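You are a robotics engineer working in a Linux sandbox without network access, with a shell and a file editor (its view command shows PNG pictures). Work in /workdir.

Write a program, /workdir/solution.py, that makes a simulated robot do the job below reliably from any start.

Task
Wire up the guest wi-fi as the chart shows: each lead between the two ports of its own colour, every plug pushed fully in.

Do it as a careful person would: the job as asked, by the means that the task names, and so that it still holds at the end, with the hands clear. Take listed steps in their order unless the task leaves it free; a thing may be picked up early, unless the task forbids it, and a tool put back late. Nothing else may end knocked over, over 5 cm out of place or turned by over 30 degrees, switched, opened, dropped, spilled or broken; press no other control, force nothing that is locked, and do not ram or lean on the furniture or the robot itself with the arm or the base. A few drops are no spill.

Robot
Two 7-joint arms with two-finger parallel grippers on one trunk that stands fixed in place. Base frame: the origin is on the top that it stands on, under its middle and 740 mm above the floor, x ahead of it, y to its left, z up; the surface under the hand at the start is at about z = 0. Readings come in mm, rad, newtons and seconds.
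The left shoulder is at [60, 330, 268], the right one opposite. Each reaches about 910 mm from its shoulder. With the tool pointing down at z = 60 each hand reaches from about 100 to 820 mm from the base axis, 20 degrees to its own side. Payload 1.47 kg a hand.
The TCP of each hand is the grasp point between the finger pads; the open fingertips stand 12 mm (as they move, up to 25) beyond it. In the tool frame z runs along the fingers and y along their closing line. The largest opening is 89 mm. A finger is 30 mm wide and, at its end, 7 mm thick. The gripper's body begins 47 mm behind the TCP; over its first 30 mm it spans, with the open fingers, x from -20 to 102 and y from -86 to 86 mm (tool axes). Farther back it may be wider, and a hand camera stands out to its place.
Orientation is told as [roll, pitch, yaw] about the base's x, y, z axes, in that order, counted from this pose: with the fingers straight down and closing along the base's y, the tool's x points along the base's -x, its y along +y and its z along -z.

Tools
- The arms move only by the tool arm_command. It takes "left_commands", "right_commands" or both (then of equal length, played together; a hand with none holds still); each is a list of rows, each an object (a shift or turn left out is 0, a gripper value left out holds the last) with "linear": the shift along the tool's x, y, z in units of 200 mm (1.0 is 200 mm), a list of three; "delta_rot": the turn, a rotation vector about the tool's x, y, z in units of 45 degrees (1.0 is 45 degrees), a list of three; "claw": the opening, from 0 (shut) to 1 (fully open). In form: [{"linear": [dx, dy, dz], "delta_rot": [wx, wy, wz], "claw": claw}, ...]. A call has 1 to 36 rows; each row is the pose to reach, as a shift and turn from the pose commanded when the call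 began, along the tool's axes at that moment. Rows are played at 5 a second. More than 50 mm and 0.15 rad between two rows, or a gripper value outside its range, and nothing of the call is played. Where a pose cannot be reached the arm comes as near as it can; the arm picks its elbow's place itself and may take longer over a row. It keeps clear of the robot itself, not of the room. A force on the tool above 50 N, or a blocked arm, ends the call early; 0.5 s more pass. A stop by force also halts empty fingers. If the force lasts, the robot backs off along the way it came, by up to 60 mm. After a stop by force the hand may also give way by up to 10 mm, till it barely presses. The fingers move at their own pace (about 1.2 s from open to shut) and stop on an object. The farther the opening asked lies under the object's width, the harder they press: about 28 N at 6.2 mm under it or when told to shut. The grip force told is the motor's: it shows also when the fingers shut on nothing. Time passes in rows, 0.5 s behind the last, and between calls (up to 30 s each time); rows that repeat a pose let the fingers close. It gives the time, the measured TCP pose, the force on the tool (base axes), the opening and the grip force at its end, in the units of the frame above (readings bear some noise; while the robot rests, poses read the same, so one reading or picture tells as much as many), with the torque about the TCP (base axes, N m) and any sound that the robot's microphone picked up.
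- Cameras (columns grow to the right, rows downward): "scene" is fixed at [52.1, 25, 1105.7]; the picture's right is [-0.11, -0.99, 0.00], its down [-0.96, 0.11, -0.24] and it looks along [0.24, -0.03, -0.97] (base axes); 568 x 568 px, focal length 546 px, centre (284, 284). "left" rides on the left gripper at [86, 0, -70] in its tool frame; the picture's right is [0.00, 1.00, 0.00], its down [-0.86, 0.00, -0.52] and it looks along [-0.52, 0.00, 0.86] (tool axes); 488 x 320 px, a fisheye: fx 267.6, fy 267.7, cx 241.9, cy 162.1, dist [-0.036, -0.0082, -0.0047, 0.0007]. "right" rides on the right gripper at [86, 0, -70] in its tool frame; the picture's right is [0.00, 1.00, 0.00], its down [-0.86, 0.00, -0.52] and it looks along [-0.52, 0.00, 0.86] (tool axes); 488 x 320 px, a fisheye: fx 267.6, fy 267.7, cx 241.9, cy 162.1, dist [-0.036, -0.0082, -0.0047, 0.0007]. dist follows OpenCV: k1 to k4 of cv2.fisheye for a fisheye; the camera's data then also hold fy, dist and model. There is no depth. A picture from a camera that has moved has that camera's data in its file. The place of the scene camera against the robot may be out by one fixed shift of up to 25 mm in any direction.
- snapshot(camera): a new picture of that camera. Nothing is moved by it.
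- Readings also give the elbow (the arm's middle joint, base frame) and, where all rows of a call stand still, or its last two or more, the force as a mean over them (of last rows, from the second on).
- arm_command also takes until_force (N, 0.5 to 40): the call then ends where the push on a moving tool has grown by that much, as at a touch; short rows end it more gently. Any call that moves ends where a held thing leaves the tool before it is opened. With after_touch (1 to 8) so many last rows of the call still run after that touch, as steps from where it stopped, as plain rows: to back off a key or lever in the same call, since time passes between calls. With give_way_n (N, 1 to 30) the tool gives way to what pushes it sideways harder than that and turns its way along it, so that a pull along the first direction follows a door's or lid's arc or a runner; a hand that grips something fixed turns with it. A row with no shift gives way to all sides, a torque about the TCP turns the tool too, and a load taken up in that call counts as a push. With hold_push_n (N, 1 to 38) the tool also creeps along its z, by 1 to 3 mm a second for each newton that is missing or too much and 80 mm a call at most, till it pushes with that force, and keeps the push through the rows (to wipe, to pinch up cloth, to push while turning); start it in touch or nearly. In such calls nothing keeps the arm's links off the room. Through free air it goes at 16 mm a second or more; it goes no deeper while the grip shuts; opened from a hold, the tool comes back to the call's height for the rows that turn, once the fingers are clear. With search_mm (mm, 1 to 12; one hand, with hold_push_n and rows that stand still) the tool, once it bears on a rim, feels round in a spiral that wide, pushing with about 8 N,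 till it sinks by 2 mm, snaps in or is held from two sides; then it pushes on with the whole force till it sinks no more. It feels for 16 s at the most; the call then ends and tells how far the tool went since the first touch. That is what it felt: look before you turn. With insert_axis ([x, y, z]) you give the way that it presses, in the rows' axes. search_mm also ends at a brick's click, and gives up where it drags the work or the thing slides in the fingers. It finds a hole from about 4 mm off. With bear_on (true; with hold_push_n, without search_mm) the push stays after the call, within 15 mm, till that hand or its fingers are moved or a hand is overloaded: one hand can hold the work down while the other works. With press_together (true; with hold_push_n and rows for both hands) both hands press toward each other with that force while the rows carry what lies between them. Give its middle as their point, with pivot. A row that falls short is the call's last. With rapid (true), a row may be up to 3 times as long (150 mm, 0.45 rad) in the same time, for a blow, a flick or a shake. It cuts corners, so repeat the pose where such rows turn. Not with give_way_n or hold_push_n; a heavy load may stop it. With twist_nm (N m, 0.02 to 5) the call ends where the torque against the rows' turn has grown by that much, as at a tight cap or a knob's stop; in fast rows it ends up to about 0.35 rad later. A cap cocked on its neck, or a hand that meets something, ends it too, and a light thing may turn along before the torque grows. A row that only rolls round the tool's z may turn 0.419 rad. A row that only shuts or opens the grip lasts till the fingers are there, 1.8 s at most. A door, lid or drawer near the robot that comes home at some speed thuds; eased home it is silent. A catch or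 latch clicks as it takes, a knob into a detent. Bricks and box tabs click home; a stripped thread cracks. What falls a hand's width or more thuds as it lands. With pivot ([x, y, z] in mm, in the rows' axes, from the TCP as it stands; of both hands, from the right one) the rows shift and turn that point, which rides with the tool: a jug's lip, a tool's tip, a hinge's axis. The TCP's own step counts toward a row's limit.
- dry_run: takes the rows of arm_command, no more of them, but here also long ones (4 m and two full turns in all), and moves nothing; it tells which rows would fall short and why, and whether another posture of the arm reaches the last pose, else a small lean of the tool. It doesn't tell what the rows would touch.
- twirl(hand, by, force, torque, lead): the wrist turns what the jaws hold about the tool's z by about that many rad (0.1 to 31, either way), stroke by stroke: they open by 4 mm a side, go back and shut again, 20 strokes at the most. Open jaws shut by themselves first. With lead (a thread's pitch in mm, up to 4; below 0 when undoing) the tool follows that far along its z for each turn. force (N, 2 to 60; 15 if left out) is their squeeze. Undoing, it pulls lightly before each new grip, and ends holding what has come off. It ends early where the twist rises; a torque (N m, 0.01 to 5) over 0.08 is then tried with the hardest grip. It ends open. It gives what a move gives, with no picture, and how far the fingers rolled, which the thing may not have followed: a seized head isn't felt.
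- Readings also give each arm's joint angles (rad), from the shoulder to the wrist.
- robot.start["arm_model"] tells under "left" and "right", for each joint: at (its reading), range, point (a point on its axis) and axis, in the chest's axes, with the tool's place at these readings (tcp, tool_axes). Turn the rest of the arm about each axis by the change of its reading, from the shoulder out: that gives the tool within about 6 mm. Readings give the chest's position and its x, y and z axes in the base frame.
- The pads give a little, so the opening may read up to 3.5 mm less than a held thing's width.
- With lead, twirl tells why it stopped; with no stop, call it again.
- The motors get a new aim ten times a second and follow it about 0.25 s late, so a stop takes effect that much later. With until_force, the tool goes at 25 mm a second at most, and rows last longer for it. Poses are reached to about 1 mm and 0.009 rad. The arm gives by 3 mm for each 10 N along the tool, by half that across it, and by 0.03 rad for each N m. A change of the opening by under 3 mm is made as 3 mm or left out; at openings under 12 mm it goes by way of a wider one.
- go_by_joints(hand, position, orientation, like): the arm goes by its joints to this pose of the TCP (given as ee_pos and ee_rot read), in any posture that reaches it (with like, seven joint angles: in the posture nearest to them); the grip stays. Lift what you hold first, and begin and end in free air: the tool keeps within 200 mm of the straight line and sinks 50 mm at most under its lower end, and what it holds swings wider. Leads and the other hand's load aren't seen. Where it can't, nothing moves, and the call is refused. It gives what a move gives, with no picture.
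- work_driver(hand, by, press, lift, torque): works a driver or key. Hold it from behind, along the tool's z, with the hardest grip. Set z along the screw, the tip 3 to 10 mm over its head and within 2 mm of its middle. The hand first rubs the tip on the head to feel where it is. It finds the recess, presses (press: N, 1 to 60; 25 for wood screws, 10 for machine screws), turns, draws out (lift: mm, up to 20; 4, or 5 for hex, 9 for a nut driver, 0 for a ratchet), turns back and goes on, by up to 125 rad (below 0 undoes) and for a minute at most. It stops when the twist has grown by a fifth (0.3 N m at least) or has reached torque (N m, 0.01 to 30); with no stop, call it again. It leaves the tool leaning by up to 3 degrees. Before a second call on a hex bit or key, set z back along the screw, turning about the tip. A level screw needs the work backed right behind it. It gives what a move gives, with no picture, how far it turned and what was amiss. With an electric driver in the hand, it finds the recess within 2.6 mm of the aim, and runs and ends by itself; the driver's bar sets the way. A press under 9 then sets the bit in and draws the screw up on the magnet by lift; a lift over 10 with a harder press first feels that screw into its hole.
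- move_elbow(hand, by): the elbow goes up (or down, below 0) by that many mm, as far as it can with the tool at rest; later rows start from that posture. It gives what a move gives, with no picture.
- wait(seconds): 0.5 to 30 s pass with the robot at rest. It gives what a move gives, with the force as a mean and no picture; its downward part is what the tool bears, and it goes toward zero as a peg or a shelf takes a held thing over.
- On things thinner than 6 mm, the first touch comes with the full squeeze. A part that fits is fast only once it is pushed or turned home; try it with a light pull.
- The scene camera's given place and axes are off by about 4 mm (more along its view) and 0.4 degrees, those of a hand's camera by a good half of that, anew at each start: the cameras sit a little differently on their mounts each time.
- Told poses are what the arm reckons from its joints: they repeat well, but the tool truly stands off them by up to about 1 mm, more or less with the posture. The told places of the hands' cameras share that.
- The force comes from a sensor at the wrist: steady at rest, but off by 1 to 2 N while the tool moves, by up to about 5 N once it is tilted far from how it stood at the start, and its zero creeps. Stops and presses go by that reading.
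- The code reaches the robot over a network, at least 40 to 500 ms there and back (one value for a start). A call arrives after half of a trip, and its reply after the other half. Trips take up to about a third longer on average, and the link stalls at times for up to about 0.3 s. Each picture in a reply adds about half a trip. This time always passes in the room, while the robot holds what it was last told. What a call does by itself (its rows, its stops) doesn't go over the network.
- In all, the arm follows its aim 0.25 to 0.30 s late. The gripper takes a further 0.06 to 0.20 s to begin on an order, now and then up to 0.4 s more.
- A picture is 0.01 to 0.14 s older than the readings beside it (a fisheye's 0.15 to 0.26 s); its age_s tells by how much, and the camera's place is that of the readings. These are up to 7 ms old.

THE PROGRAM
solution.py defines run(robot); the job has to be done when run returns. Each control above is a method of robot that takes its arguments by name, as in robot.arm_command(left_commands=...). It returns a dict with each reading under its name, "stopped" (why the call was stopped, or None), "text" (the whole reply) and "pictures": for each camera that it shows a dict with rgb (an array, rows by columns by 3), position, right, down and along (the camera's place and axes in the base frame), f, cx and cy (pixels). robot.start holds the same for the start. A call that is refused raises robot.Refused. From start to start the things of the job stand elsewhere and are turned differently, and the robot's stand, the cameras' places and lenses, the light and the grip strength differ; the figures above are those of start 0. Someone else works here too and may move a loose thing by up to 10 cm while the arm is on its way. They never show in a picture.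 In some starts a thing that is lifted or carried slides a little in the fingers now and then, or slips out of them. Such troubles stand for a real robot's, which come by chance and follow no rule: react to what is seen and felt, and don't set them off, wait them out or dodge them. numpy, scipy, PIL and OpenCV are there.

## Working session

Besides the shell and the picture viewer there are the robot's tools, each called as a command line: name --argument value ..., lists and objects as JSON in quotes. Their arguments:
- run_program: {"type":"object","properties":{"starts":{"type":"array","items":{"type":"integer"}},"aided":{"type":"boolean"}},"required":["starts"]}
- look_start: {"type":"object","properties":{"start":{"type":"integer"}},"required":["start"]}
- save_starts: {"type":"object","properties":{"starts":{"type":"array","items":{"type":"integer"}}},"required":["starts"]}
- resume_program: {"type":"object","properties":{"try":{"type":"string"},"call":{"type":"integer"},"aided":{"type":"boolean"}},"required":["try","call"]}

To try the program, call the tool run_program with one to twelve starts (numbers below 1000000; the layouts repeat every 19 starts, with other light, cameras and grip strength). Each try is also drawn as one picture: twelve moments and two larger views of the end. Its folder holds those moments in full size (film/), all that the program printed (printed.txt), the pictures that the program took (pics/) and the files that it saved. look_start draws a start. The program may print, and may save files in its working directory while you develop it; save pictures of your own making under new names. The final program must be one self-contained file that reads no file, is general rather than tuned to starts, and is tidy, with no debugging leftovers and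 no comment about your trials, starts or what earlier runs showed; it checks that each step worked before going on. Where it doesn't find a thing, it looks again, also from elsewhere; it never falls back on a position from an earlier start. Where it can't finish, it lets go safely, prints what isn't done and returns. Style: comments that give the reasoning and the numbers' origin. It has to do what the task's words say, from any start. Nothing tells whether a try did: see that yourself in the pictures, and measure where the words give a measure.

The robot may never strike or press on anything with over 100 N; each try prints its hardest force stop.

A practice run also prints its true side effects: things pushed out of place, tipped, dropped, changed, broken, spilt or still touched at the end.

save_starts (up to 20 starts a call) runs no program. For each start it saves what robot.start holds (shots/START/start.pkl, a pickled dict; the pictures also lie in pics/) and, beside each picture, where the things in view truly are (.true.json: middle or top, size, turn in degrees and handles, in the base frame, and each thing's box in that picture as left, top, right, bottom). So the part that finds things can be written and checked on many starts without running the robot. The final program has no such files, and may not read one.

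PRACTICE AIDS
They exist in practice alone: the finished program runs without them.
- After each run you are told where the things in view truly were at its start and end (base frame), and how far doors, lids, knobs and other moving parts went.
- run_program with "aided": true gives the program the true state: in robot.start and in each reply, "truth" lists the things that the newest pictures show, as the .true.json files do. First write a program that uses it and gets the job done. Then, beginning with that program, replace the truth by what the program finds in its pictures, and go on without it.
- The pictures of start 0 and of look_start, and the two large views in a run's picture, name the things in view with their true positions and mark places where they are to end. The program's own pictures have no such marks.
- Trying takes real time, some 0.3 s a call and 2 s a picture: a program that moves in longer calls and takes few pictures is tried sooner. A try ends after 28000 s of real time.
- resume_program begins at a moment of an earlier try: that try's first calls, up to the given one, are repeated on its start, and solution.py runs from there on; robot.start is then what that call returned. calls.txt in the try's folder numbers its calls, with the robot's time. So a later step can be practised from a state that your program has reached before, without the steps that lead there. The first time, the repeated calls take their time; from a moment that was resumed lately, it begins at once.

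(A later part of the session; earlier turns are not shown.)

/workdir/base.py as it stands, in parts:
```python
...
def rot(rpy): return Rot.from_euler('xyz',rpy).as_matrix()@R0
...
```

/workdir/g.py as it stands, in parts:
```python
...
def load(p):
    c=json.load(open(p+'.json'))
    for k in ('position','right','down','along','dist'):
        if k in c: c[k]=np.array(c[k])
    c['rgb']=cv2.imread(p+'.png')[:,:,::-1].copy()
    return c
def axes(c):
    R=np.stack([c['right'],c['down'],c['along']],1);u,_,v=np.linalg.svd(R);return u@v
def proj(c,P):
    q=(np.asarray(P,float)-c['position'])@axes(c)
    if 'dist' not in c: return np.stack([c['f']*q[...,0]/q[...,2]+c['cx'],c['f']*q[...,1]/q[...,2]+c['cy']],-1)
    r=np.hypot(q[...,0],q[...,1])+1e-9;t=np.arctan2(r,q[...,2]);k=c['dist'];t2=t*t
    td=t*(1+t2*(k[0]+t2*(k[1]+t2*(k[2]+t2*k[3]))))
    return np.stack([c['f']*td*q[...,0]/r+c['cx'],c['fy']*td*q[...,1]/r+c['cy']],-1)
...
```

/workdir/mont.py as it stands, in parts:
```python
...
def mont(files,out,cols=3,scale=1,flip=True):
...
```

```bash
cd /workdir; cat g.py mont.py base.py; cat solution.py
```

```text
import numpy as np,cv2,json
def load(p):
    c=json.load(open(p+'.json'))
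    for k in ('position','right','down','along','dist'):
        if k in c: c[k]=np.array(c[k])
    c['rgb']=cv2.imread(p+'.png')[:,:,::-1].copy()
    return c
def axes(c):
    R=np.stack([c['right'],c['down'],c['along']],1);u,_,v=np.linalg.svd(R);return u@v
def proj(c,P):
    q=(np.asarray(P,float)-c['position'])@axes(c)
    if 'dist' not in c: return np.stack([c['f']*q[...,0]/q[...,2]+c['cx'],c['f']*q[...,1]/q[...,2]+c['cy']],-1)
    r=np.hypot(q[...,0],q[...,1])+1e-9;t=np.arctan2(r,q[...,2]);k=c['dist'];t2=t*t
    td=t*(1+t2*(k[0]+t2*(k[1]+t2*(k[2]+t2*k[3]))))
    return np.stack([c['f']*td*q[...,0]/r+c['cx'],c['fy']*td*q[...,1]/r+c['cy']],-1)
def ray(c,uv):
    uv=np.asarray(uv,float);x=(uv[...,0]-c['cx'])/c['f'];y=(uv[...,1]-c['cy'])/c.get('fy',c['f'])
    if 'dist' not in c: d=np.stack([x,y,np.ones_like(x)],-1)
    else:
        td=np.hypot(x,y)+1e-9;t=td.copy();k=c['dist']
        for _ in range(10):
            t2=t*t;t=td/(1+t2*(k[0]+t2*(k[1]+t2*(k[2]+t2*k[3]))))
        d=np.stack([np.sin(t)*x/td,np.sin(t)*y/td,np.cos(t)],-1)
    d=d@axes(c).T
    return d/np.linalg.norm(d,axis=-1,keepdims=True)
def tri(obs):
    A=0;b=0
    for c,uv in obs:
        d=ray(c,uv);M=np.eye(3)-np.outer(d,d);A=A+M;b=b+M@c['position']
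    return np.linalg.solve(A,b)
def ortho(c,o,u,v,nu,nv,s):
    U,V=np.meshgrid(np.arange(nu)*s,np.arange(nv)*s)
    P=np.array(o,float)+U[...,None]*np.array(u,float)+V[...,None]*np.array(v,float)
    m=proj(c,P).astype(np.float32)
    return cv2.remap(c['rgb'],m[...,0],m[...,1],cv2.INTER_CUBIC)
import sys,cv2,numpy as np,os
def mont(files,out,cols=3,scale=1,flip=True):
    ims=[]
    for f in files:
        im=cv2.imread(f) if isinstance(f,str) else f
        if flip and im.shape[0]!=im.shape[1]: im=im[::-1,::-1]
        im=cv2.resize(im,None,fx=scale,fy=scale,interpolation=cv2.INTER_CUBIC)
        if isinstance(f,str): cv2.putText(im,os.path.basename(f),(5,15),0,.5,(0,255,255),1)
        ims.append(im)
    h=max(i.shape[0] for i in ims);w=max(i.shape[1] for i in ims)
    rows=(len(ims)+cols-1)//cols
    W=np.zeros((rows*h,cols*w,3),np.uint8)
    for k,i in enumerate(ims): W[k//cols*h:k//cols*h+i.shape[0],k%cols*w:k%cols*w+i.shape[1]]=i
    cv2.imwrite(out,W)
if __name__=='__main__':
    mont(sys.argv[4:],sys.argv[1],int(sys.argv[2]),float(sys.argv[3]))
import numpy as np, pickle
from scipy.spatial.transform import Rotation as Rot
R0=np.diag([-1.,1,-1])
def rot(rpy): return Rot.from_euler('xyz',rpy).as_matrix()@R0
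LOG=[]
class Arm:
    def __init__(s,robot,h):
        s.r=robot;s.h=h;s.st=robot.start;s.p=np.array(s.st[h+'_ee_pos']);s.R=rot(s.st[h+'_ee_rot'])
    def move(s,p,rpy=(0,0,0),claw=None,step=40,hold=2,tag='',**kw):
        h=s.h;Rb=rot(rpy);p=np.array(p,float)
        d=s.R.T@(p-s.p); w=Rot.from_matrix(s.R.T@Rb).as_rotvec()
        n=max(1,int(np.ceil(np.linalg.norm(d)/step)),int(np.ceil(np.linalg.norm(w)/.12)))
        rows=[]
        for i in range(1,n+1):
            r=dict(linear=list(d*i/n/200),delta_rot=list(w*i/n/(np.pi/4)))
            if claw is not None: r['claw']=claw
            rows.append(r)
        rows+= [rows[-1]]*hold
        st=s.st=s.r.arm_command(**{h+'_commands':rows},**kw)
        if st['stopped'] or 'hold_push_n' in kw: s.p=np.array(st[h+'_ee_pos']);s.R=rot(st[h+'_ee_rot'])
        else: s.p=p;s.R=Rb
        LOG.append(dict(cmd=(p,Rb),h=h,tag=tag,kw=kw,st={k:v for k,v in st.items() if k not in ('truth','pictures')}))
        extra=[l for l in st['text'].split('\n') if not l.startswith(('left','right','chest','time'))]
        print(tag,h[0],p.round(1),np.round(rpy,3),'->',(np.array(st[h+'_ee_pos'])-p).round(1),st[h+'_ee_rot'],'F',st.get(h+'_mean force',st[h+'_wrist_force']),'T',st[h+'_torque'],'w',st[h+'_width'],st[h+'_finger_force'],st['time_s'],extra)
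        return st
    def snap(s,cam=None):
        r=s.r.snapshot(camera=cam or s.h);return r
import numpy as np, pickle
from scipy.spatial.transform import Rotation as Rot
R0=np.diag([-1.,1,-1])
def rot(rpy): return Rot.from_euler('xyz',rpy).as_matrix()@R0
LOG=[]
class Arm:
    def __init__(s,robot,h):
        s.r=robot;s.h=h;s.st=robot.start;s.p=np.array(s.st[h+'_ee_pos']);s.R=rot(s.st[h+'_ee_rot'])
    def move(s,p,rpy=(0,0,0),claw=None,step=40,hold=2,tag='',**kw):
        h=s.h;Rb=rot(rpy);p=np.array(p,float)
        d=s.R.T@(p-s.p); w=Rot.from_matrix(s.R.T@Rb).as_rotvec()
        n=max(1,int(np.ceil(np.linalg.norm(d)/step)),int(np.ceil(np.linalg.norm(w)/.12)))
        rows=[]
        for i in range(1,n+1):
            r=dict(linear=list(d*i/n/200),delta_rot=list(w*i/n/(np.pi/4)))
            if claw is not None: r['claw']=claw
            rows.append(r)
        rows+= [rows[-1]]*hold
        st=s.st=s.r.arm_command(**{h+'_commands':rows},**kw)
        if st['stopped'] or 'hold_push_n' in kw: s.p=np.array(st[h+'_ee_pos']);s.R=rot(st[h+'_ee_rot'])
        else: s.p=p;s.R=Rb
        LOG.append(dict(cmd=(p,Rb),h=h,tag=tag,kw=kw,st={k:v for k,v in st.items() if k not in ('truth','pictures')}))
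        extra=[l for l in st['text'].split('\n') if not l.startswith(('left','right','chest','time'))]
        print(tag,h[0],p.round(1),np.round(rpy,3),'->',(np.array(st[h+'_ee_pos'])-p).round(1),st[h+'_ee_rot'],'F',st.get(h+'_mean force',st[h+'_wrist_force']),'T',st[h+'_torque'],'w',st[h+'_width'],st[h+'_finger_force'],st['time_s'],extra)
        return st
    def snap(s,cam=None):
        r=s.r.snapshot(camera=cam or s.h);return r
def run(robot):
    A={h:Arm(robot,h) for h in ('left','right')}
    def F(a): return np.array(a.st[a.h+'_mean force'])
    def pos(a): return np.array(a.st[a.h+'_ee_pos'])
    def servo(a,fx,f0,n=1,tag='servo'):
        for i in range(n):
            e=F(a)-f0+np.array([fx,0,0])
            d=np.array([[.5,0,.22],[0,.25,0],[.22,0,.33]])@e
            d=d*min(1,6/np.linalg.norm(d))
            a.move(a.p+d,hold=2,tag=tag+'%d'%fx); print('     at',pos(a))
    a=A['left'];h='left'
    a.move((340,250,150),claw=.33)
    r=robot.move_elbow(hand='left',by=100);print(r['text']);a.p=np.array(r['left_ee_pos']);a.R=rot(r['left_ee_rot'])
    for col,c,port in [('green',(318,316),(416,280.2,50)),('green',(286,431),(416,380,50)),('yellow',(281,251),(416,200,50))]:
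        hz=6.5;tip=12;front=7
        a.move((330,c[1],150))
        T=min([t for t in a.snap()['truth'] if t['name']==col+' plug'],key=lambda t:np.hypot(t['centre'][0]-c[0],t['centre'][1]-c[1]));c=T['centre'][:2];yaw=T['yaw']+90
        yaw=np.radians(yaw);f=np.array([np.cos(yaw),np.sin(yaw)])
        back=19
        g=np.array(c)+f*(front-back)
        a.move((*g,80),(0,0,yaw),claw=.33)
        a.move((*g,26.3),(0,0,yaw),step=15)
        a.move((*g,26.3),(0,0,yaw),claw=0,tag='grip',hold=0)
        z=port[2]+pos(a)[2]-hz
        a.move((*g,z),(0,0,yaw),step=20,hold=0)
        x0=port[0]-back-tip
        a.move((x0-10,port[1],z),step=20,hold=0)
        a.move((x0-2,port[1],z),step=20);f0=F(a)
        for fx in (8,12,16,20,25,30,34,38,41,44,44):
            servo(a,fx,f0)
            if 'snap' in a.st['text']: break
        servo(a,0,f0,3)
        a.move(a.p,claw=.3,tag='open',hold=0)
        a.move(a.p+(-10,0,60))
        print([t for t in a.snap()['truth'] if 'plug' in t['name'] and t['centre'][2]>20])
    pickle.dump(LOG,open('log.pkl','wb'))
```

```bash
cd /workdir; ls runs/003_start0/pics runs/004_start0/pics | grep png | tr '\n' ' '; python3 mont.py view/a.png 3 1 shots/0/pics/000_scene.png shots/1/pics/000_scene.png shots/2/pics/000_scene.png shots/3/pics/000_scene.png shots/9/pics/000_scene.png shots/13/pics/000_scene.png; python3 mont.py view/b.png 3 1.2 $(ls runs/003_start0/pics/*.png | head -12)
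```

```text
000_left.png 000_right.png 000_scene.png 002_left.png 004_left.png 007_left.png 009_left.png 011_left.png 014_left.png 016_left.png 018_left.png 021_right.png 023_right.png 026_right.png 028_right.png 030_right.png 033_right.png 035_right.png 038_right.png 040_right.png 042_right.png 000_left.png 000_right.png 000_scene.png 006_left.png 008_left.png 012_left.png 028_left.png 033_left.png 035_left.png 040_left.png 043_left.png 046_left.png 062_left.png 067_left.png 069_left.png 076_right.png 079_right.png 082_right.png 097_right.png 102_right.png 104_right.png 109_right.png 111_right.png 115_right.png 128_right.png 132_right.png 134_right.png 
```

View /workdir/view/a.png

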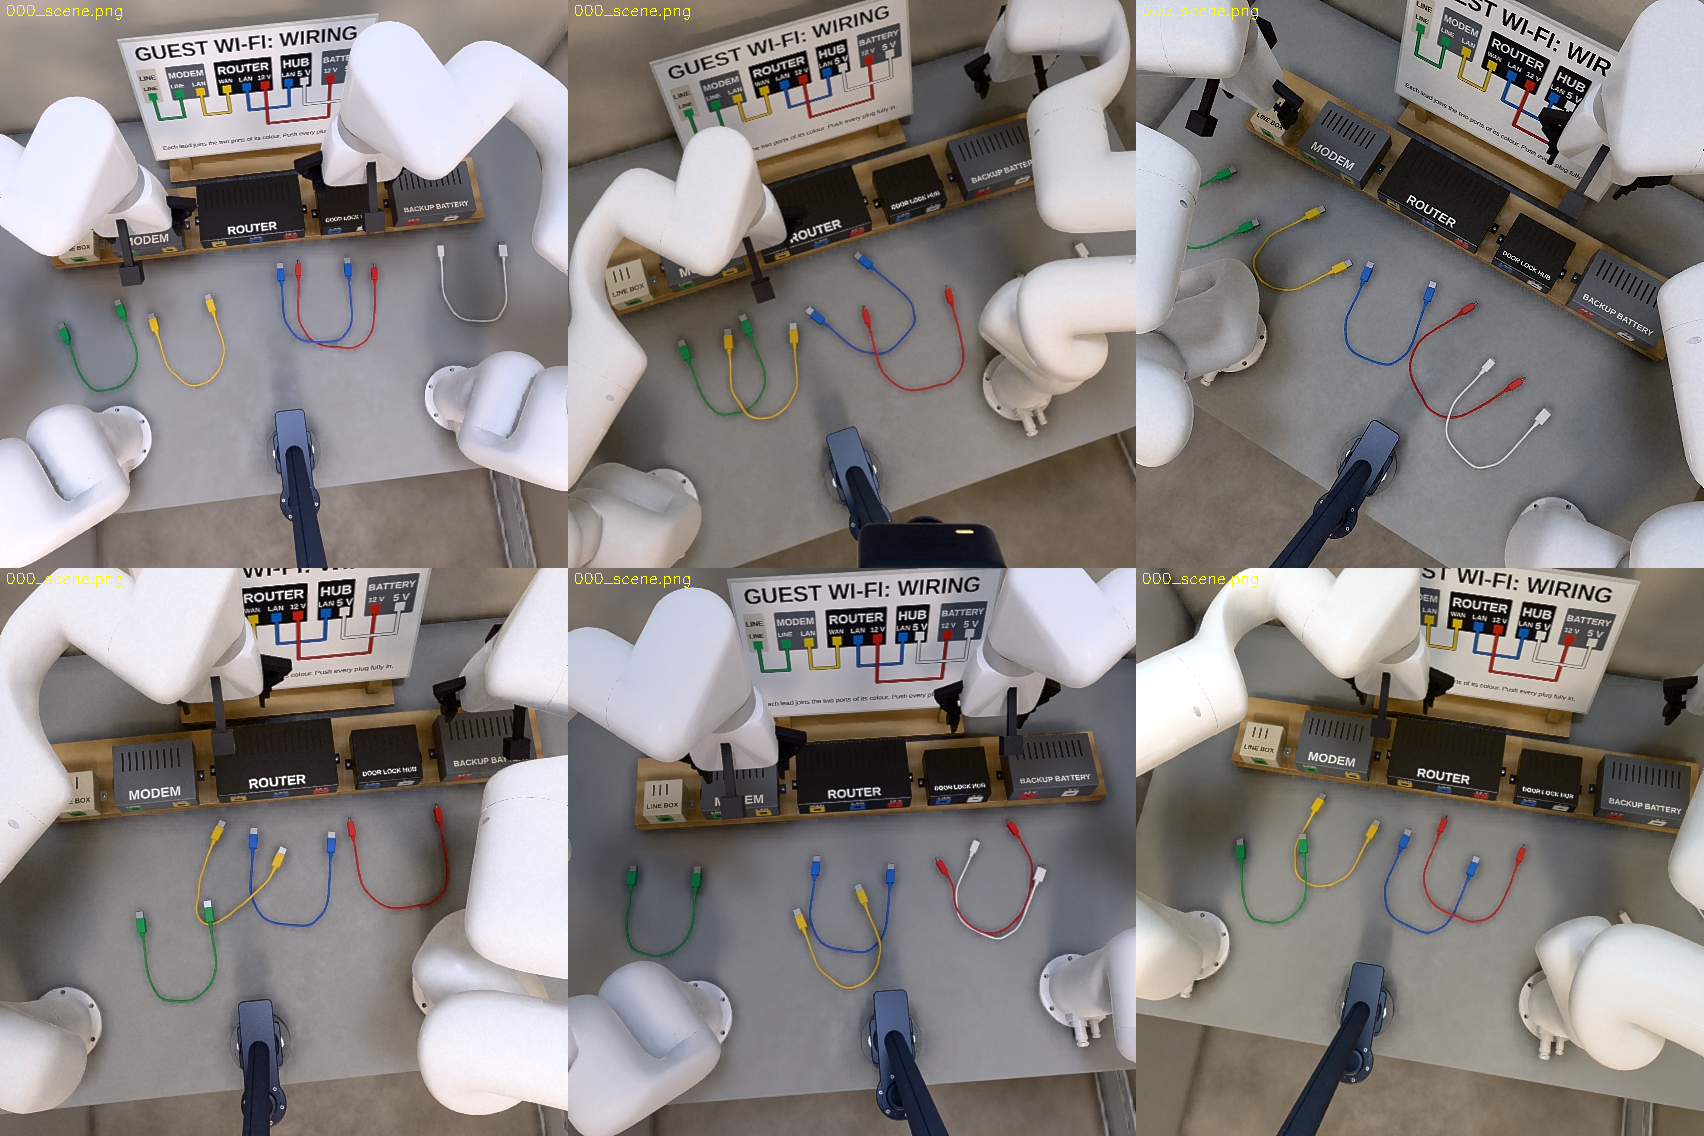

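View /workdir/view/b.png

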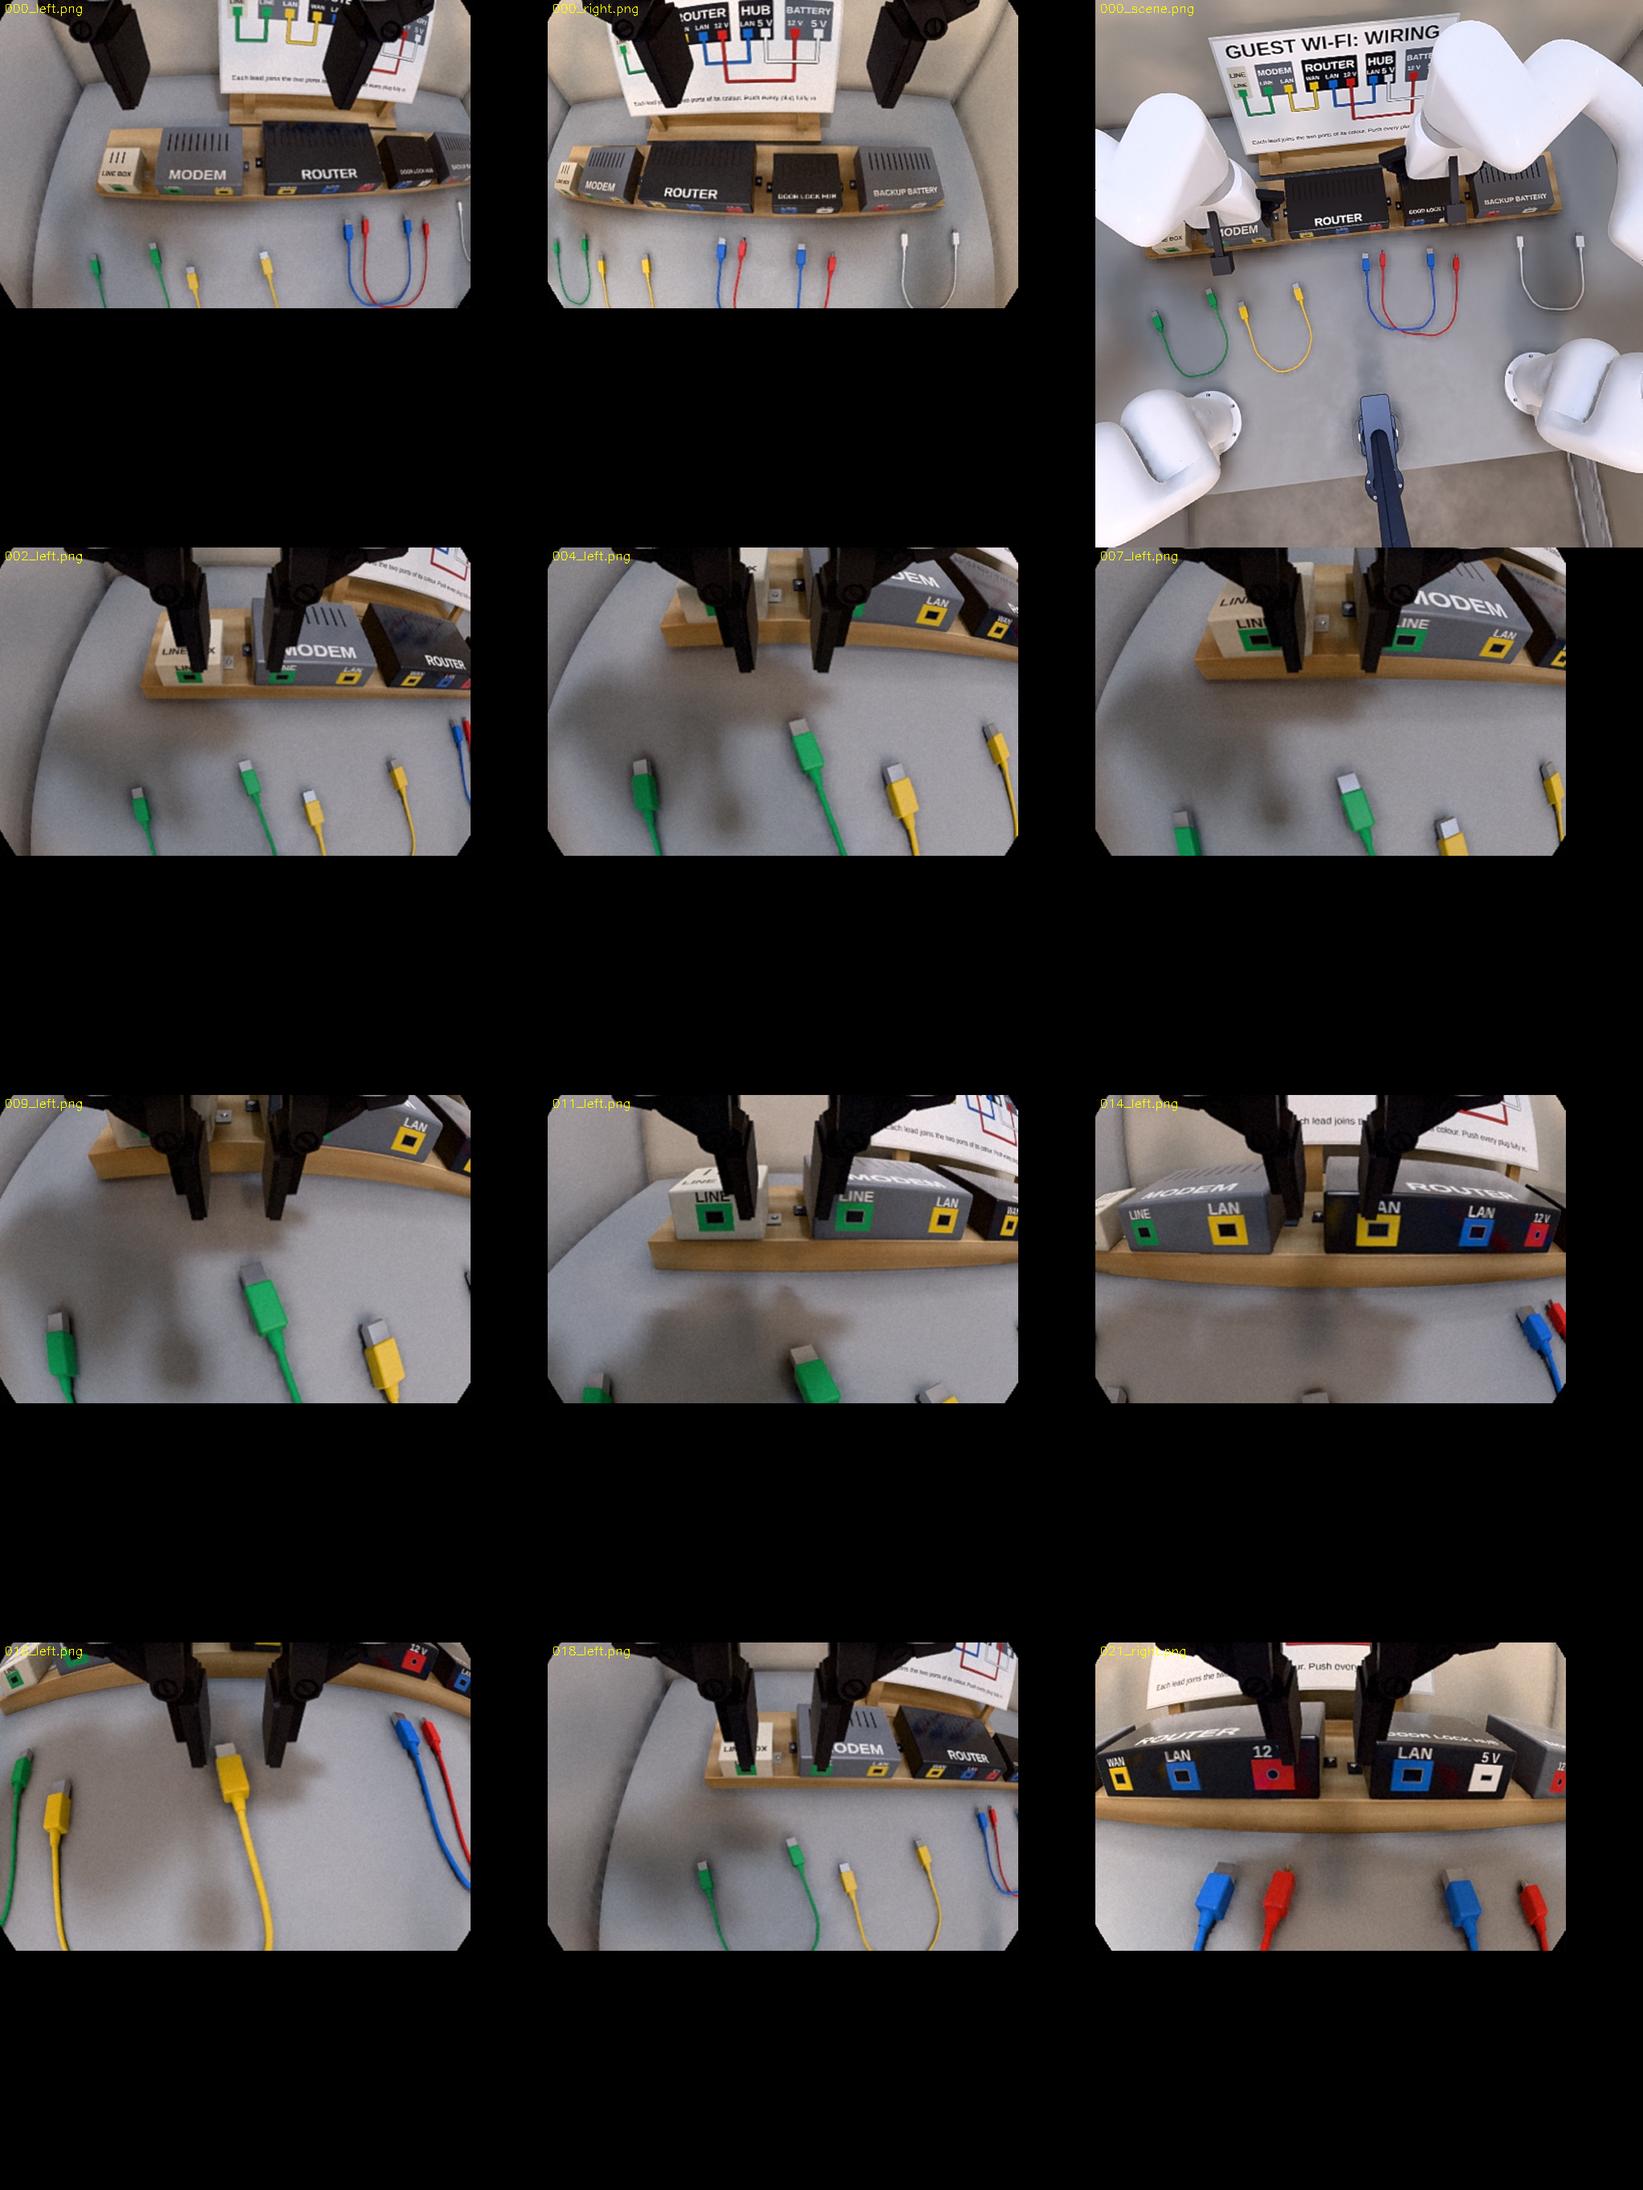

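```bash
cd /workdir; cat > t_lay.py <<'E'
import pickle,json,numpy as np
for s in range(19):
    st=pickle.load(open(f'shots/{s}/start.pkl','rb'))
    T={}
    for c in ('scene','left','right'):
        for t in json.load(open(f'shots/{s}/pics/000_{c}.true.json')):
            T[(t['name'],tuple(np.round(t.get('centre',t.get('top',[0,0,0])))))]=t
    if s==0:
        for t in T.values(): print({k:v for k,v in t.items() if k!='box'})
    b=[t for t in T.values() if 'board' in t['name'] or 'shelf' in t['name']]
    print(s,np.round(st['left_ee_pos']),np.round(st['right_ee_pos']),[(t['name'],t.get('centre'),t.get('yaw')) for t in b][:1])
    print('    ',[(t['name'][0],int(t['centre'][0]),int(t['centre'][1]),int((t['yaw']+90+180)%360-180)) for t in sorted(T.values(),key=lambda t:t['name']) if 'plug' in t['name']])
E
python3 t_lay.py
```

```text
Traceback (most recent call last):
  File "/workdir/t_lay.py", line 7, in <module>
    T[(t['name'],tuple(np.round(t.get('centre',t.get('top',[0,0,0])))))]=t
       ~^^^^^^^^
TypeError: string indices must be integers, not 'str'
```

```bash
cd /workdir; head -c 1200 shots/0/pics/000_scene.true.json; echo; python3 -c "
import pickle;st=pickle.load(open('shots/0/start.pkl','rb'));print(st.keys());print({k:v for k,v in st['pictures']['left'].items() if k!='rgb'})"
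```

```text
{"time_s": 0.0, "things": [{"name": "green lead", "centre": [206.0, 345.0, 3.0], "corners": [[256.0, 423.0, 7.0], [159.0, 375.0, 2.0], [190.0, 295.0, 2.0], [291.0, 308.0, 7.0]], "top_z": 7.0, "box": [68, 321, 138, 392]}, {"name": "green plug", "centre": [282.0, 431.0, 7.0], "size": [15.0, 13.0, 39.0], "yaw": -73.0, "tilt": 90, "foot_top_z": [0.0, 13.0], "box": [58, 322, 71, 346]}, {"name": "green plug", "centre": [318.0, 316.0, 7.0], "size": [15.0, 13.0, 39.0], "yaw": -73.0, "tilt": 90, "foot_top_z": [0.0, 13.0], "box": [114, 299, 127, 321]}, {"name": "yellow lead", "centre": [198.0, 171.0, 3.0], "corners": [[254.0, 245.0, 7.0], [151.0, 195.0, 2.0], [175.0, 125.0, 2.0], [280.0, 127.0, 7.0]], "top_z": 7.0, "box": [157, 316, 225, 387]}, {"name": "yellow plug", "centre": [281.0, 251.0, 7.0], "size": [15.0, 13.0, 39.0], "yaw": -77.0, "tilt": 90, "foot_top_z": [0.0, 13.0], "box": [148, 312, 160, 336]}, {"name": "yellow plug", "centre": [307.0, 133.0, 7.0], "size": [15.0, 13.0, 39.0], "yaw": -77.0, "tilt": 90, "foot_top_z": [0.0, 13.0], "box": [205, 293, 216, 317]}, {"name": "blue lead", "centre": [249.0, -83.0, 4.0], "corners": [[218.0, -32.0, 4.0], [205.0, -126.0, 4.0], [322.0, -156.0,
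dict_keys(['stopped', 'text', 'time_s', 'left_ee_pos', 'left_ee_rot', 'left_wrist_force', 'left_torque', 'left_width', 'left_finger_force', 'left_joint angles', 'left_elbow', 'right_ee_pos', 'right_ee_rot', 'right_wrist_force', 'right_torque', 'right_width', 'right_finger_force', 'right_joint angles', 'right_elbow', 'chest position', 'chest axes', 'pictures', 'arm_model'])
{'position': array([262.4, 180.7, 423.9]), 'right': array([0.0011, 1.    , 0.0017]), 'down': array([ 0.855 , -0.0018,  0.5186]), 'along': array([ 0.5186,  0.0009, -0.855 ]), 'f': 267.6, 'cx': 241.9, 'cy': 162.1, 'fy': 267.7, 'dist': array([-0.036 , -0.0082, -0.0047,  0.0007]), 'model': 'fisheye', 'age_s': 0.186}
```

```bash
cd /workdir; sed -i "s/for t in json.load(open(f'shots\/{s}\/pics\/000_{c}.true.json')):/for t in json.load(open(f'shots\/{s}\/pics\/000_{c}.true.json'))['things']:/" t_lay.py; sed -i "s/'board' in t\['name'\] or 'shelf' in t\['name'\]/'router' in t['name']/" t_lay.py; python3 t_lay.py | cut -c1-330
```

```text
{'name': 'green lead', 'centre': [206.0, 345.0, 3.0], 'corners': [[256.0, 423.0, 7.0], [159.0, 375.0, 2.0], [190.0, 295.0, 2.0], [291.0, 308.0, 7.0]], 'top_z': 7.0}
{'name': 'green plug', 'centre': [282.0, 431.0, 7.0], 'size': [15.0, 13.0, 39.0], 'yaw': -73.0, 'tilt': 90, 'foot_top_z': [0.0, 13.0]}
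{'name': 'green plug', 'centre': [318.0, 316.0, 7.0], 'size': [15.0, 13.0, 39.0], 'yaw': -73.0, 'tilt': 90, 'foot_top_z': [0.0, 13.0]}
{'name': 'yellow lead', 'centre': [198.0, 171.0, 3.0], 'corners': [[254.0, 245.0, 7.0], [151.0, 195.0, 2.0], [175.0, 125.0, 2.0], [280.0, 127.0, 7.0]], 'top_z': 7.0}
{'name': 'yellow plug', 'centre': [281.0, 251.0, 7.0], 'size': [15.0, 13.0, 39.0], 'yaw': -77.0, 'tilt': 90, 'foot_top_z': [0.0, 13.0]}
{'name': 'yellow plug', 'centre': [307.0, 133.0, 7.0], 'size': [15.0, 13.0, 39.0], 'yaw': -77.0, 'tilt': 90, 'foot_top_z': [0.0, 13.0]}
{'name': 'blue lead', 'centre': [249.0, -83.0, 4.0], 'corners': [[218.0, -32.0, 4.0], [205.0, -126.0, 4.0], [322.0, -156.0, 7.0], [328.0, -16.0, 7.0]], 'top_z': 7.0}
{'name': 'blue plug', 'centre': [355.0, -17.0, 7.0], 'size': [15.0, 13.0, 39.0], 'yaw': -92.0, 'tilt': 90, 'foot_top_z': [0.0, 13.0]}
{'name': 'blue plug', 'centre': [349.0, -157.0, 7.0], 'size': [15.0, 13.0, 39.0], 'yaw': -92.0, 'tilt': 90, 'foot_top_z': [0.0, 13.0]}
{'name': 'red lead', 'centre': [238.0, -118.0, 3.0], 'corners': [[211.0, -60.0, 2.0], [193.0, -171.0, 2.0], [308.0, -208.0, 6.0], [335.0, -52.0, 6.0]], 'top_z': 6.0}
{'name': 'red plug', 'centre': [361.0, -55.0, 6.0], 'size': [12.0, 12.0, 36.0], 'yaw': -97.0, 'tilt': 90, 'foot_top_z': [0.0, 12.0]}
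{'name': 'red plug', 'centre': [333.0, -211.0, 6.0], 'size': [12.0, 12.0, 36.0], 'yaw': -98.0, 'tilt': 90, 'foot_top_z': [0.0, 12.0]}
{'name': 'white lead', 'centre': [257.0, -410.0, 3.0], 'corners': [[222.0, -365.0, 2.0], [208.0, -447.0, 2.0], [325.0, -483.0, 5.0], [341.0, -354.0, 5.0]], 'top_z': 5.0}
{'name': 'white plug', 'centre': [364.0, -357.0, 5.0], 'size': [13.0, 9.0, 30.0], 'yaw': -96.0, 'tilt': 90, 'foot_top_z': [0.0, 9.0]}
{'name': 'white plug', 'centre': [350.0, -486.0, 5.0], 'size': [17.0, 10.0, 35.0], 'yaw': -96.0, 'tilt': 90, 'foot_top_z': [0.0, 10.0]}
0 [348. 180. 354.] [ 371. -125.  386.] []
     [('b', 355, -17, -2), ('b', 349, -157, -2), ('g', 282, 431, 17), ('g', 318, 316, 17), ('r', 361, -55, -7), ('r', 333, -211, -8), ('w', 364, -357, -6), ('w', 350, -486, -6), ('y', 281, 251, 13), ('y', 307, 133, 13)]
1 [318.  44. 393.] [ 485. -421.  322.] []
     [('b', 300, -23, 32), ('b', 374, -142, 32), ('g', 315, 222, 5), ('g', 325, 103, 5), ('r', 272, -113, -4), ('r', 260, -273, -4), ('w', 242, -414, 10), ('w', 265, -542, 10), ('y', 308, 140, -13), ('y', 280, 24, -14)]
2 [374. 382. 311.] [497. -65. 353.] []
     [('b', 292, 184, 9), ('b', 319, 64, 11), ('g', 319, 524, -34), ('g', 252, 424, -34), ('r', 330, -15, -27), ('r', 254, -156, -27), ('w', 258, -97, -12), ('w', 230, -224, -13), ('y', 340, 330, -32), ('y', 276, 229, -32)]
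3 [462.  -7. 360.] [ 446. -360.  291.] []
     [('b', 353, -19, -8), ('b', 332, -157, -8), ('g', 222, 191, 4), ('g', 230, 72, 4), ('r', 357, -196, 4), ('r', 367, -356, 4), ('w', 301, -433, 11), ('w', 327, -560, 11), ('y', 373, 42, -30), ('y', 313, -62, -30)]
4 [437. 154. 294.] [ 350. -176.  361.] []
     [('b', 365, 136, -7), ('b', 348, -3, -7), ('g', 340, 310, 13), ('g', 368, 194, 13), ('r', 270, 13, -5), ('r', 255, -147, -5), ('w', 373, -310, -36), ('w', 297, -415, -36), ('y', 288, 257, 2), ('y', 293, 137, 3)]
5 [370. 129. 383.] [ 412. -213.  307.] []
     [('b', 346, 77, 10), ('b', 370, -61, 10), ('g', 311, 399, 26), ('g', 363, 291, 26), ('r', 321, -11, -9), ('r', 297, -169, -9), ('w', 290, -226, 31), ('w', 357, -337, 31), ('y', 312, 160, -24), ('y', 263, 50, -24)]
6 [352. 171. 342.] [ 365. -142.  335.] []
     [('b', 330, 87, -6), ('b', 313, -60, -10), ('g', 315, 326, -21), ('g', 271, 214, -21), ('r', 378, -32, -6), ('r', 362, -191, -5), ('w', 316, -329, -4), ('w', 308, -458, -4), ('y', 270, 161, 0), ('y', 270, 41, -1)]
7 [378. 101. 331.] [ 338. -198.  357.] []
     [('b', 352, 52, 1), ('b', 354, -88, 1), ('g', 333, 255, 13), ('g', 359, 138, 13), ('r', 289, -142, 10), ('r', 317, -300, 10), ('w', 322, -387, 2), ('w', 328, -517, 2), ('y', 234, 73, 19), ('y', 274, -40, 18)]
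8 [341. 363. 338.] [462.  24. 323.] []
     [('b', 372, 103, -13), ('b', 339, -33, -13), ('g', 347, 412, -32), ('g', 282, 307, -33), ('r', 311, 67, 11), ('r', 342, -90, 11), ('w', 244, -108, 13), ('w', 274, -235, 13), ('y', 293, 360, 27), ('y', 348, 254, 27)]
9 [347. 182. 358.] [ 433. -162.  302.] []
     [('b', 321, 110, -10), ('b', 296, -28, -9), ('g', 325, 451, -5), ('g', 314, 332, -5), ('r', 305, -123, 25), ('r', 373, -268, 25), ('w', 340, -194, -29), ('w', 277, -308, -29), ('y', 222, 145, 18), ('y', 260, 30, 17)]
10 [420. 195. 308.] [ 371. -126.  357.] []
     [('b', 374, 214, -12), ('b', 344, 77, -12), ('g', 304, 330, 5), ('g', 315, 210, 6), ('r', 321, -95, 10), ('r', 350, -252, 10), ('w', 380, -355, -19), ('w', 338, -478, -19), ('y', 235, 142, 18), ('y', 272, 28, 18)]
11 [370. 397. 316.] [389. -47. 308.] []
     [('b', 315, 92, 19), ('b', 361, -40, 19), ('g', 282, 531, 4), ('g', 290, 411, 4), ('r', 235, 102, -8), ('r', 214, -57, -8), ('w', 238, -93, -2), ('w', 234, -222, -2), ('y', 373, 272, 3), ('y', 379, 152, 3)]
12 [350. 175. 379.] [ 366. -139.  374.] []
     [('b', 362, -9, -3), ('b', 354, -148, -3), ('g', 355, 444, -40), ('g', 278, 352, -40), ('r', 284, -31, -10), ('r', 257, -190, -11), ('w', 260, -285, 29), ('w', 322, -398, 29), ('y', 367, 154, -18), ('y', 330, 40, -18)]
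13 [462.  16. 286.] [ 486. -432.  316.] []
     [('b', 322, -16, -13), ('b', 290, -152, -13), ('g', 251, 291, 15), ('g', 281, 176, 16), ('r', 364, -83, -12), ('r', 330, -240, -12), ('w', 238, -443, 39), ('w', 320, -544, 39), ('y', 367, 162, -18), ('y', 331, 48, -17)]
14 [416. 203. 320.] [ 373. -118.  303.] []
     [('b', 359, 71, -27), ('b', 296, -54, -27), ('g', 272, 415, 31), ('g', 333, 312, 31), ('r', 319, -4, -22), ('r', 259, -152, -22), ('w', 368, -223, -27), ('w', 309, -339, -27), ('y', 227, 153, 12), ('y', 253, 36, 12)]
15 [415. 204. 300.] [ 374. -116.  318.] []
     [('b', 323, -15, 20), ('b', 371, -147, 19), ('g', 339, 405, 17), ('g', 374, 290, 17), ('r', 376, -82, -3), ('r', 369, -242, -7), ('w', 308, -285, 4), ('w', 317, -415, 4), ('y', 284, 244, 15), ('y', 315, 128, 15)]
16 [341. 192. 344.] [ 371. -124.  319.] []
     [('b', 298, 153, 15), ('b', 334, 18, 15), ('g', 282, 442, 24), ('g', 330, 332, 24), ('r', 291, -88, -16), ('r', 248, -242, -16), ('w', 310, -196, 26), ('w', 368, -313, 26), ('y', 362, 277, -2), ('y', 358, 157, -2)]
17 [463.  -7. 331.] [ 353. -367.  336.] []
     [('b', 365, 11, -25), ('b', 305, -116, -25), ('g', 356, 194, -17), ('g', 322, 80, -17), ('r', 350, -195, 7), ('r', 370, -354, 7), ('w', 175, -382, 35), ('w', 250, -488, 35), ('y', 211, 41, 29), ('y', 269, -65, 29)]
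18 [360. 155. 392.] [ 349. -178.  333.] []
     [('b', 319, 92, 7), ('b', 337, -47, 7), ('g', 287, 439, 26), ('g', 341, 332, 27), ('r', 283, -113, 18), ('r', 333, -265, 18), ('w', 359, -326, 7), ('w', 376, -455, 7), ('y', 316, 275, -17), ('y', 275, 156, -24)]
```

```bash
cd /workdir; grep -n "snapshot" -B1 runs/004_start0/calls.txt | head -40 | cut -c1-200; python3 - <<'E'
import cv2,glob
from mont import mont
fs=sorted(glob.glob('runs/004_start0/pics/*.png'))[3:]
ims=[]
for f in fs:
    im=cv2.imread(f)[::-1,::-1][10:190,164:324].copy()
    im=cv2.resize(im,None,fx=1.6,fy=1.6,interpolation=cv2.INTER_CUBIC)
    cv2.putText(im,f[-13:-4],(3,12),0,.45,(0,255,255),1);ims.append(im)
mont(ims,'view/a.png',6,1,flip=False)
E
```

```text
4-4 8.1 s arm_command
5:5 8.2 s snapshot
6-6 10.1 s arm_command
7:7 10.2 s snapshot
--
9-9 13.9 s arm_command
10:10 14.1 s snapshot
--
22-22 31.9 s arm_command
23:23 32.0 s snapshot
--
26-26 36.7 s arm_command
27:27 36.9 s snapshot
28-28 38.6 s arm_command
29:29 38.7 s snapshot
--
32-32 44.2 s arm_command
33:33 44.5 s snapshot
34-34 46.5 s arm_command
35:35 46.6 s snapshot
--
37-37 50.4 s arm_command
38:38 50.5 s snapshot
--
50-50 68.4 s arm_command
51:51 68.5 s snapshot
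--
54-54 73.0 s arm_command
55:55 73.1 s snapshot
56-56 74.8 s arm_command
57:57 75.0 s snapshot
--
61-61 83.5 s arm_command
62:62 83.7 s snapshot
63-63 85.6 s arm_command
64:64 85.8 s snapshot
--
66-66 89.8 s arm_command
67:67 89.9 s snapshot
--
```

View /workdir/view/a.png

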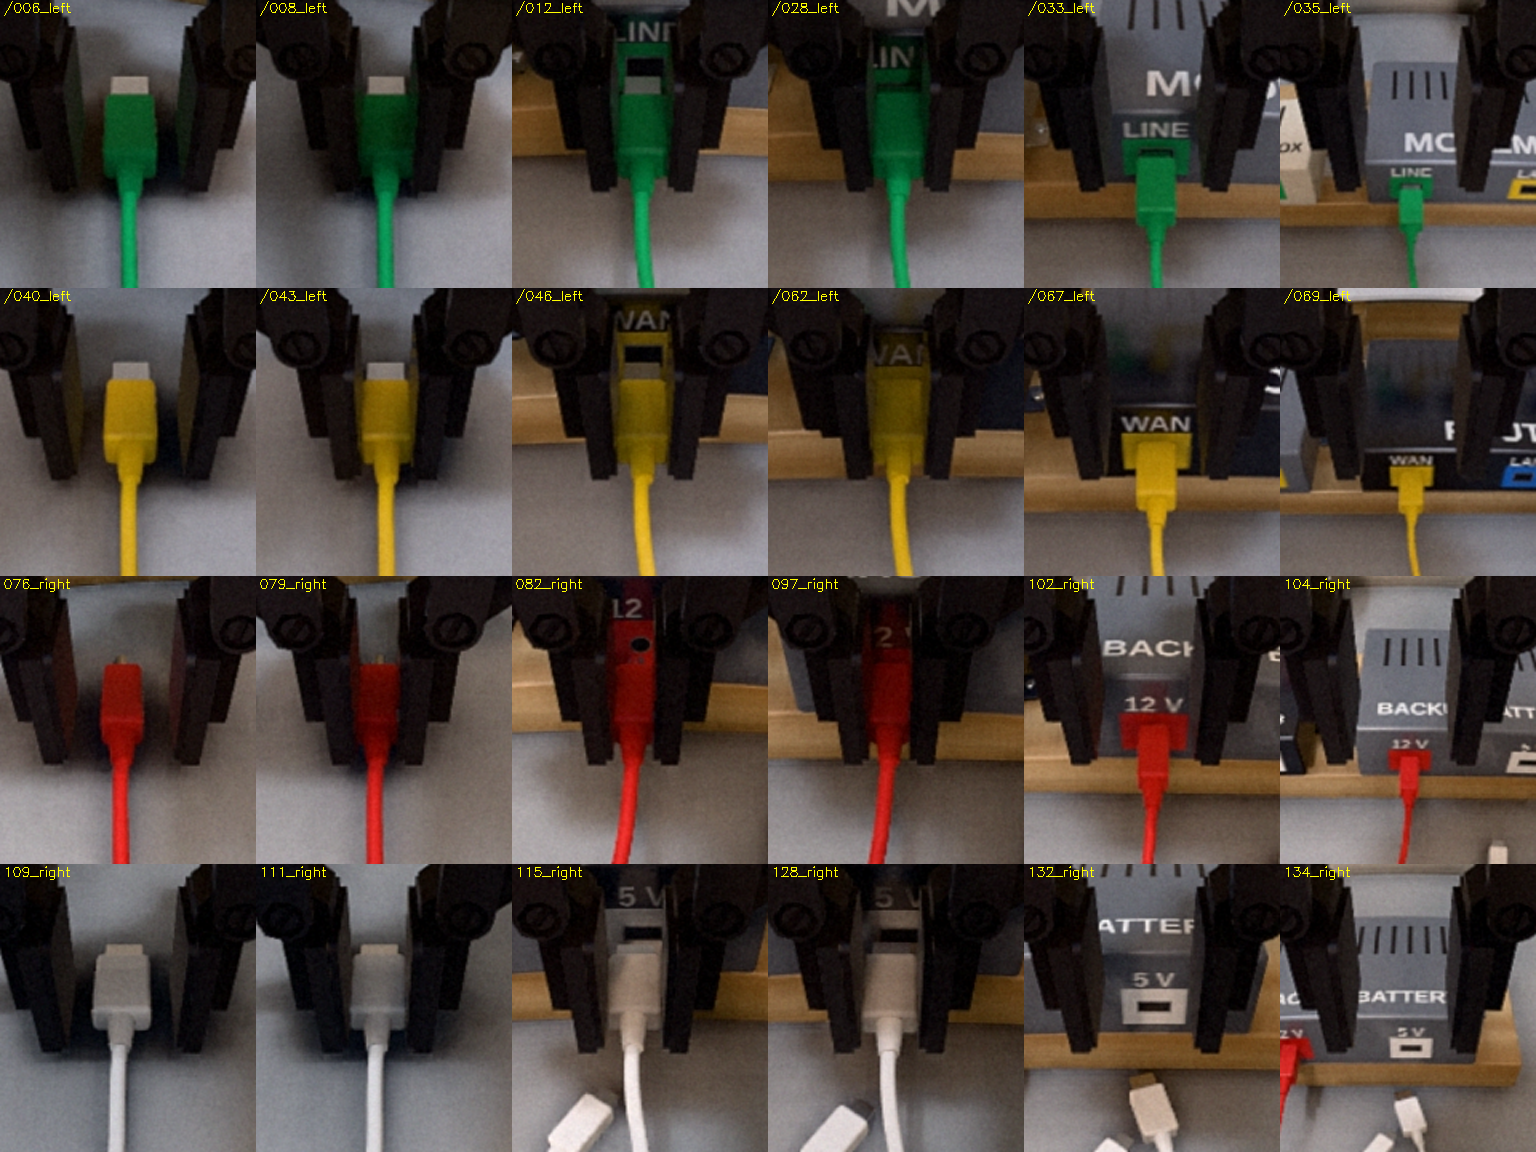

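```bash
cd /workdir; python3 - <<'E'
import cv2,glob,numpy as np,pickle
from mont import mont
import g
from base import rot
ims=[]
def show(f,p,R,w,tip):
    c=g.load(f)
    im=np.clip((c['rgb'][:,:,::-1]/255.)**.6*255,0,255).astype(np.uint8)
    for s in (1,-1):
        P=np.array([(x,s*(w/2+y),z) for x,y,z in ((15,0,tip),(15,7,tip),(-15,0,tip),(-15,7,tip),(15,0,tip-20),(15,7,tip-20))])
        uv=g.proj(c,p+P@R.T)
        u,v=uv[0].round().astype(int)
        u0,v0=u-35,v-15
        cr=cv2.resize(im[v0:v0+70,u0:u0+70],None,fx=6,fy=6,interpolation=cv2.INTER_CUBIC)
        for q in uv: cv2.circle(cr,tuple(np.round((q-(u0,v0)+.5)*6-.5).astype(int)),2,(0,0,255),-1)
        ims.append(cr[::-1,::-1].copy())
for s in (0,1,2):
    st=pickle.load(open(f'shots/{s}/start.pkl','rb'))
    h='left'
    show(f'shots/{s}/pics/000_{h}',np.array(st[h+'_ee_pos']),rot(st[h+'_ee_rot']),st[h+'_width'],12)
for f in ('009_left','016_left','040_right'):
    c=g.load('runs/003_start0/pics/'+f)
    A=g.axes(c);At=np.array([[0,1,0],[-.857,0,-.515],[-.515,0,.857]]).T
    R=A@At.T;p=c['position']-R@[86,0,-70]
    show('runs/003_start0/pics/'+f,p,R,29.3,24.5)
mont(ims,'view/a.png',4,1,flip=False)
E
```

```text
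(no output)
```

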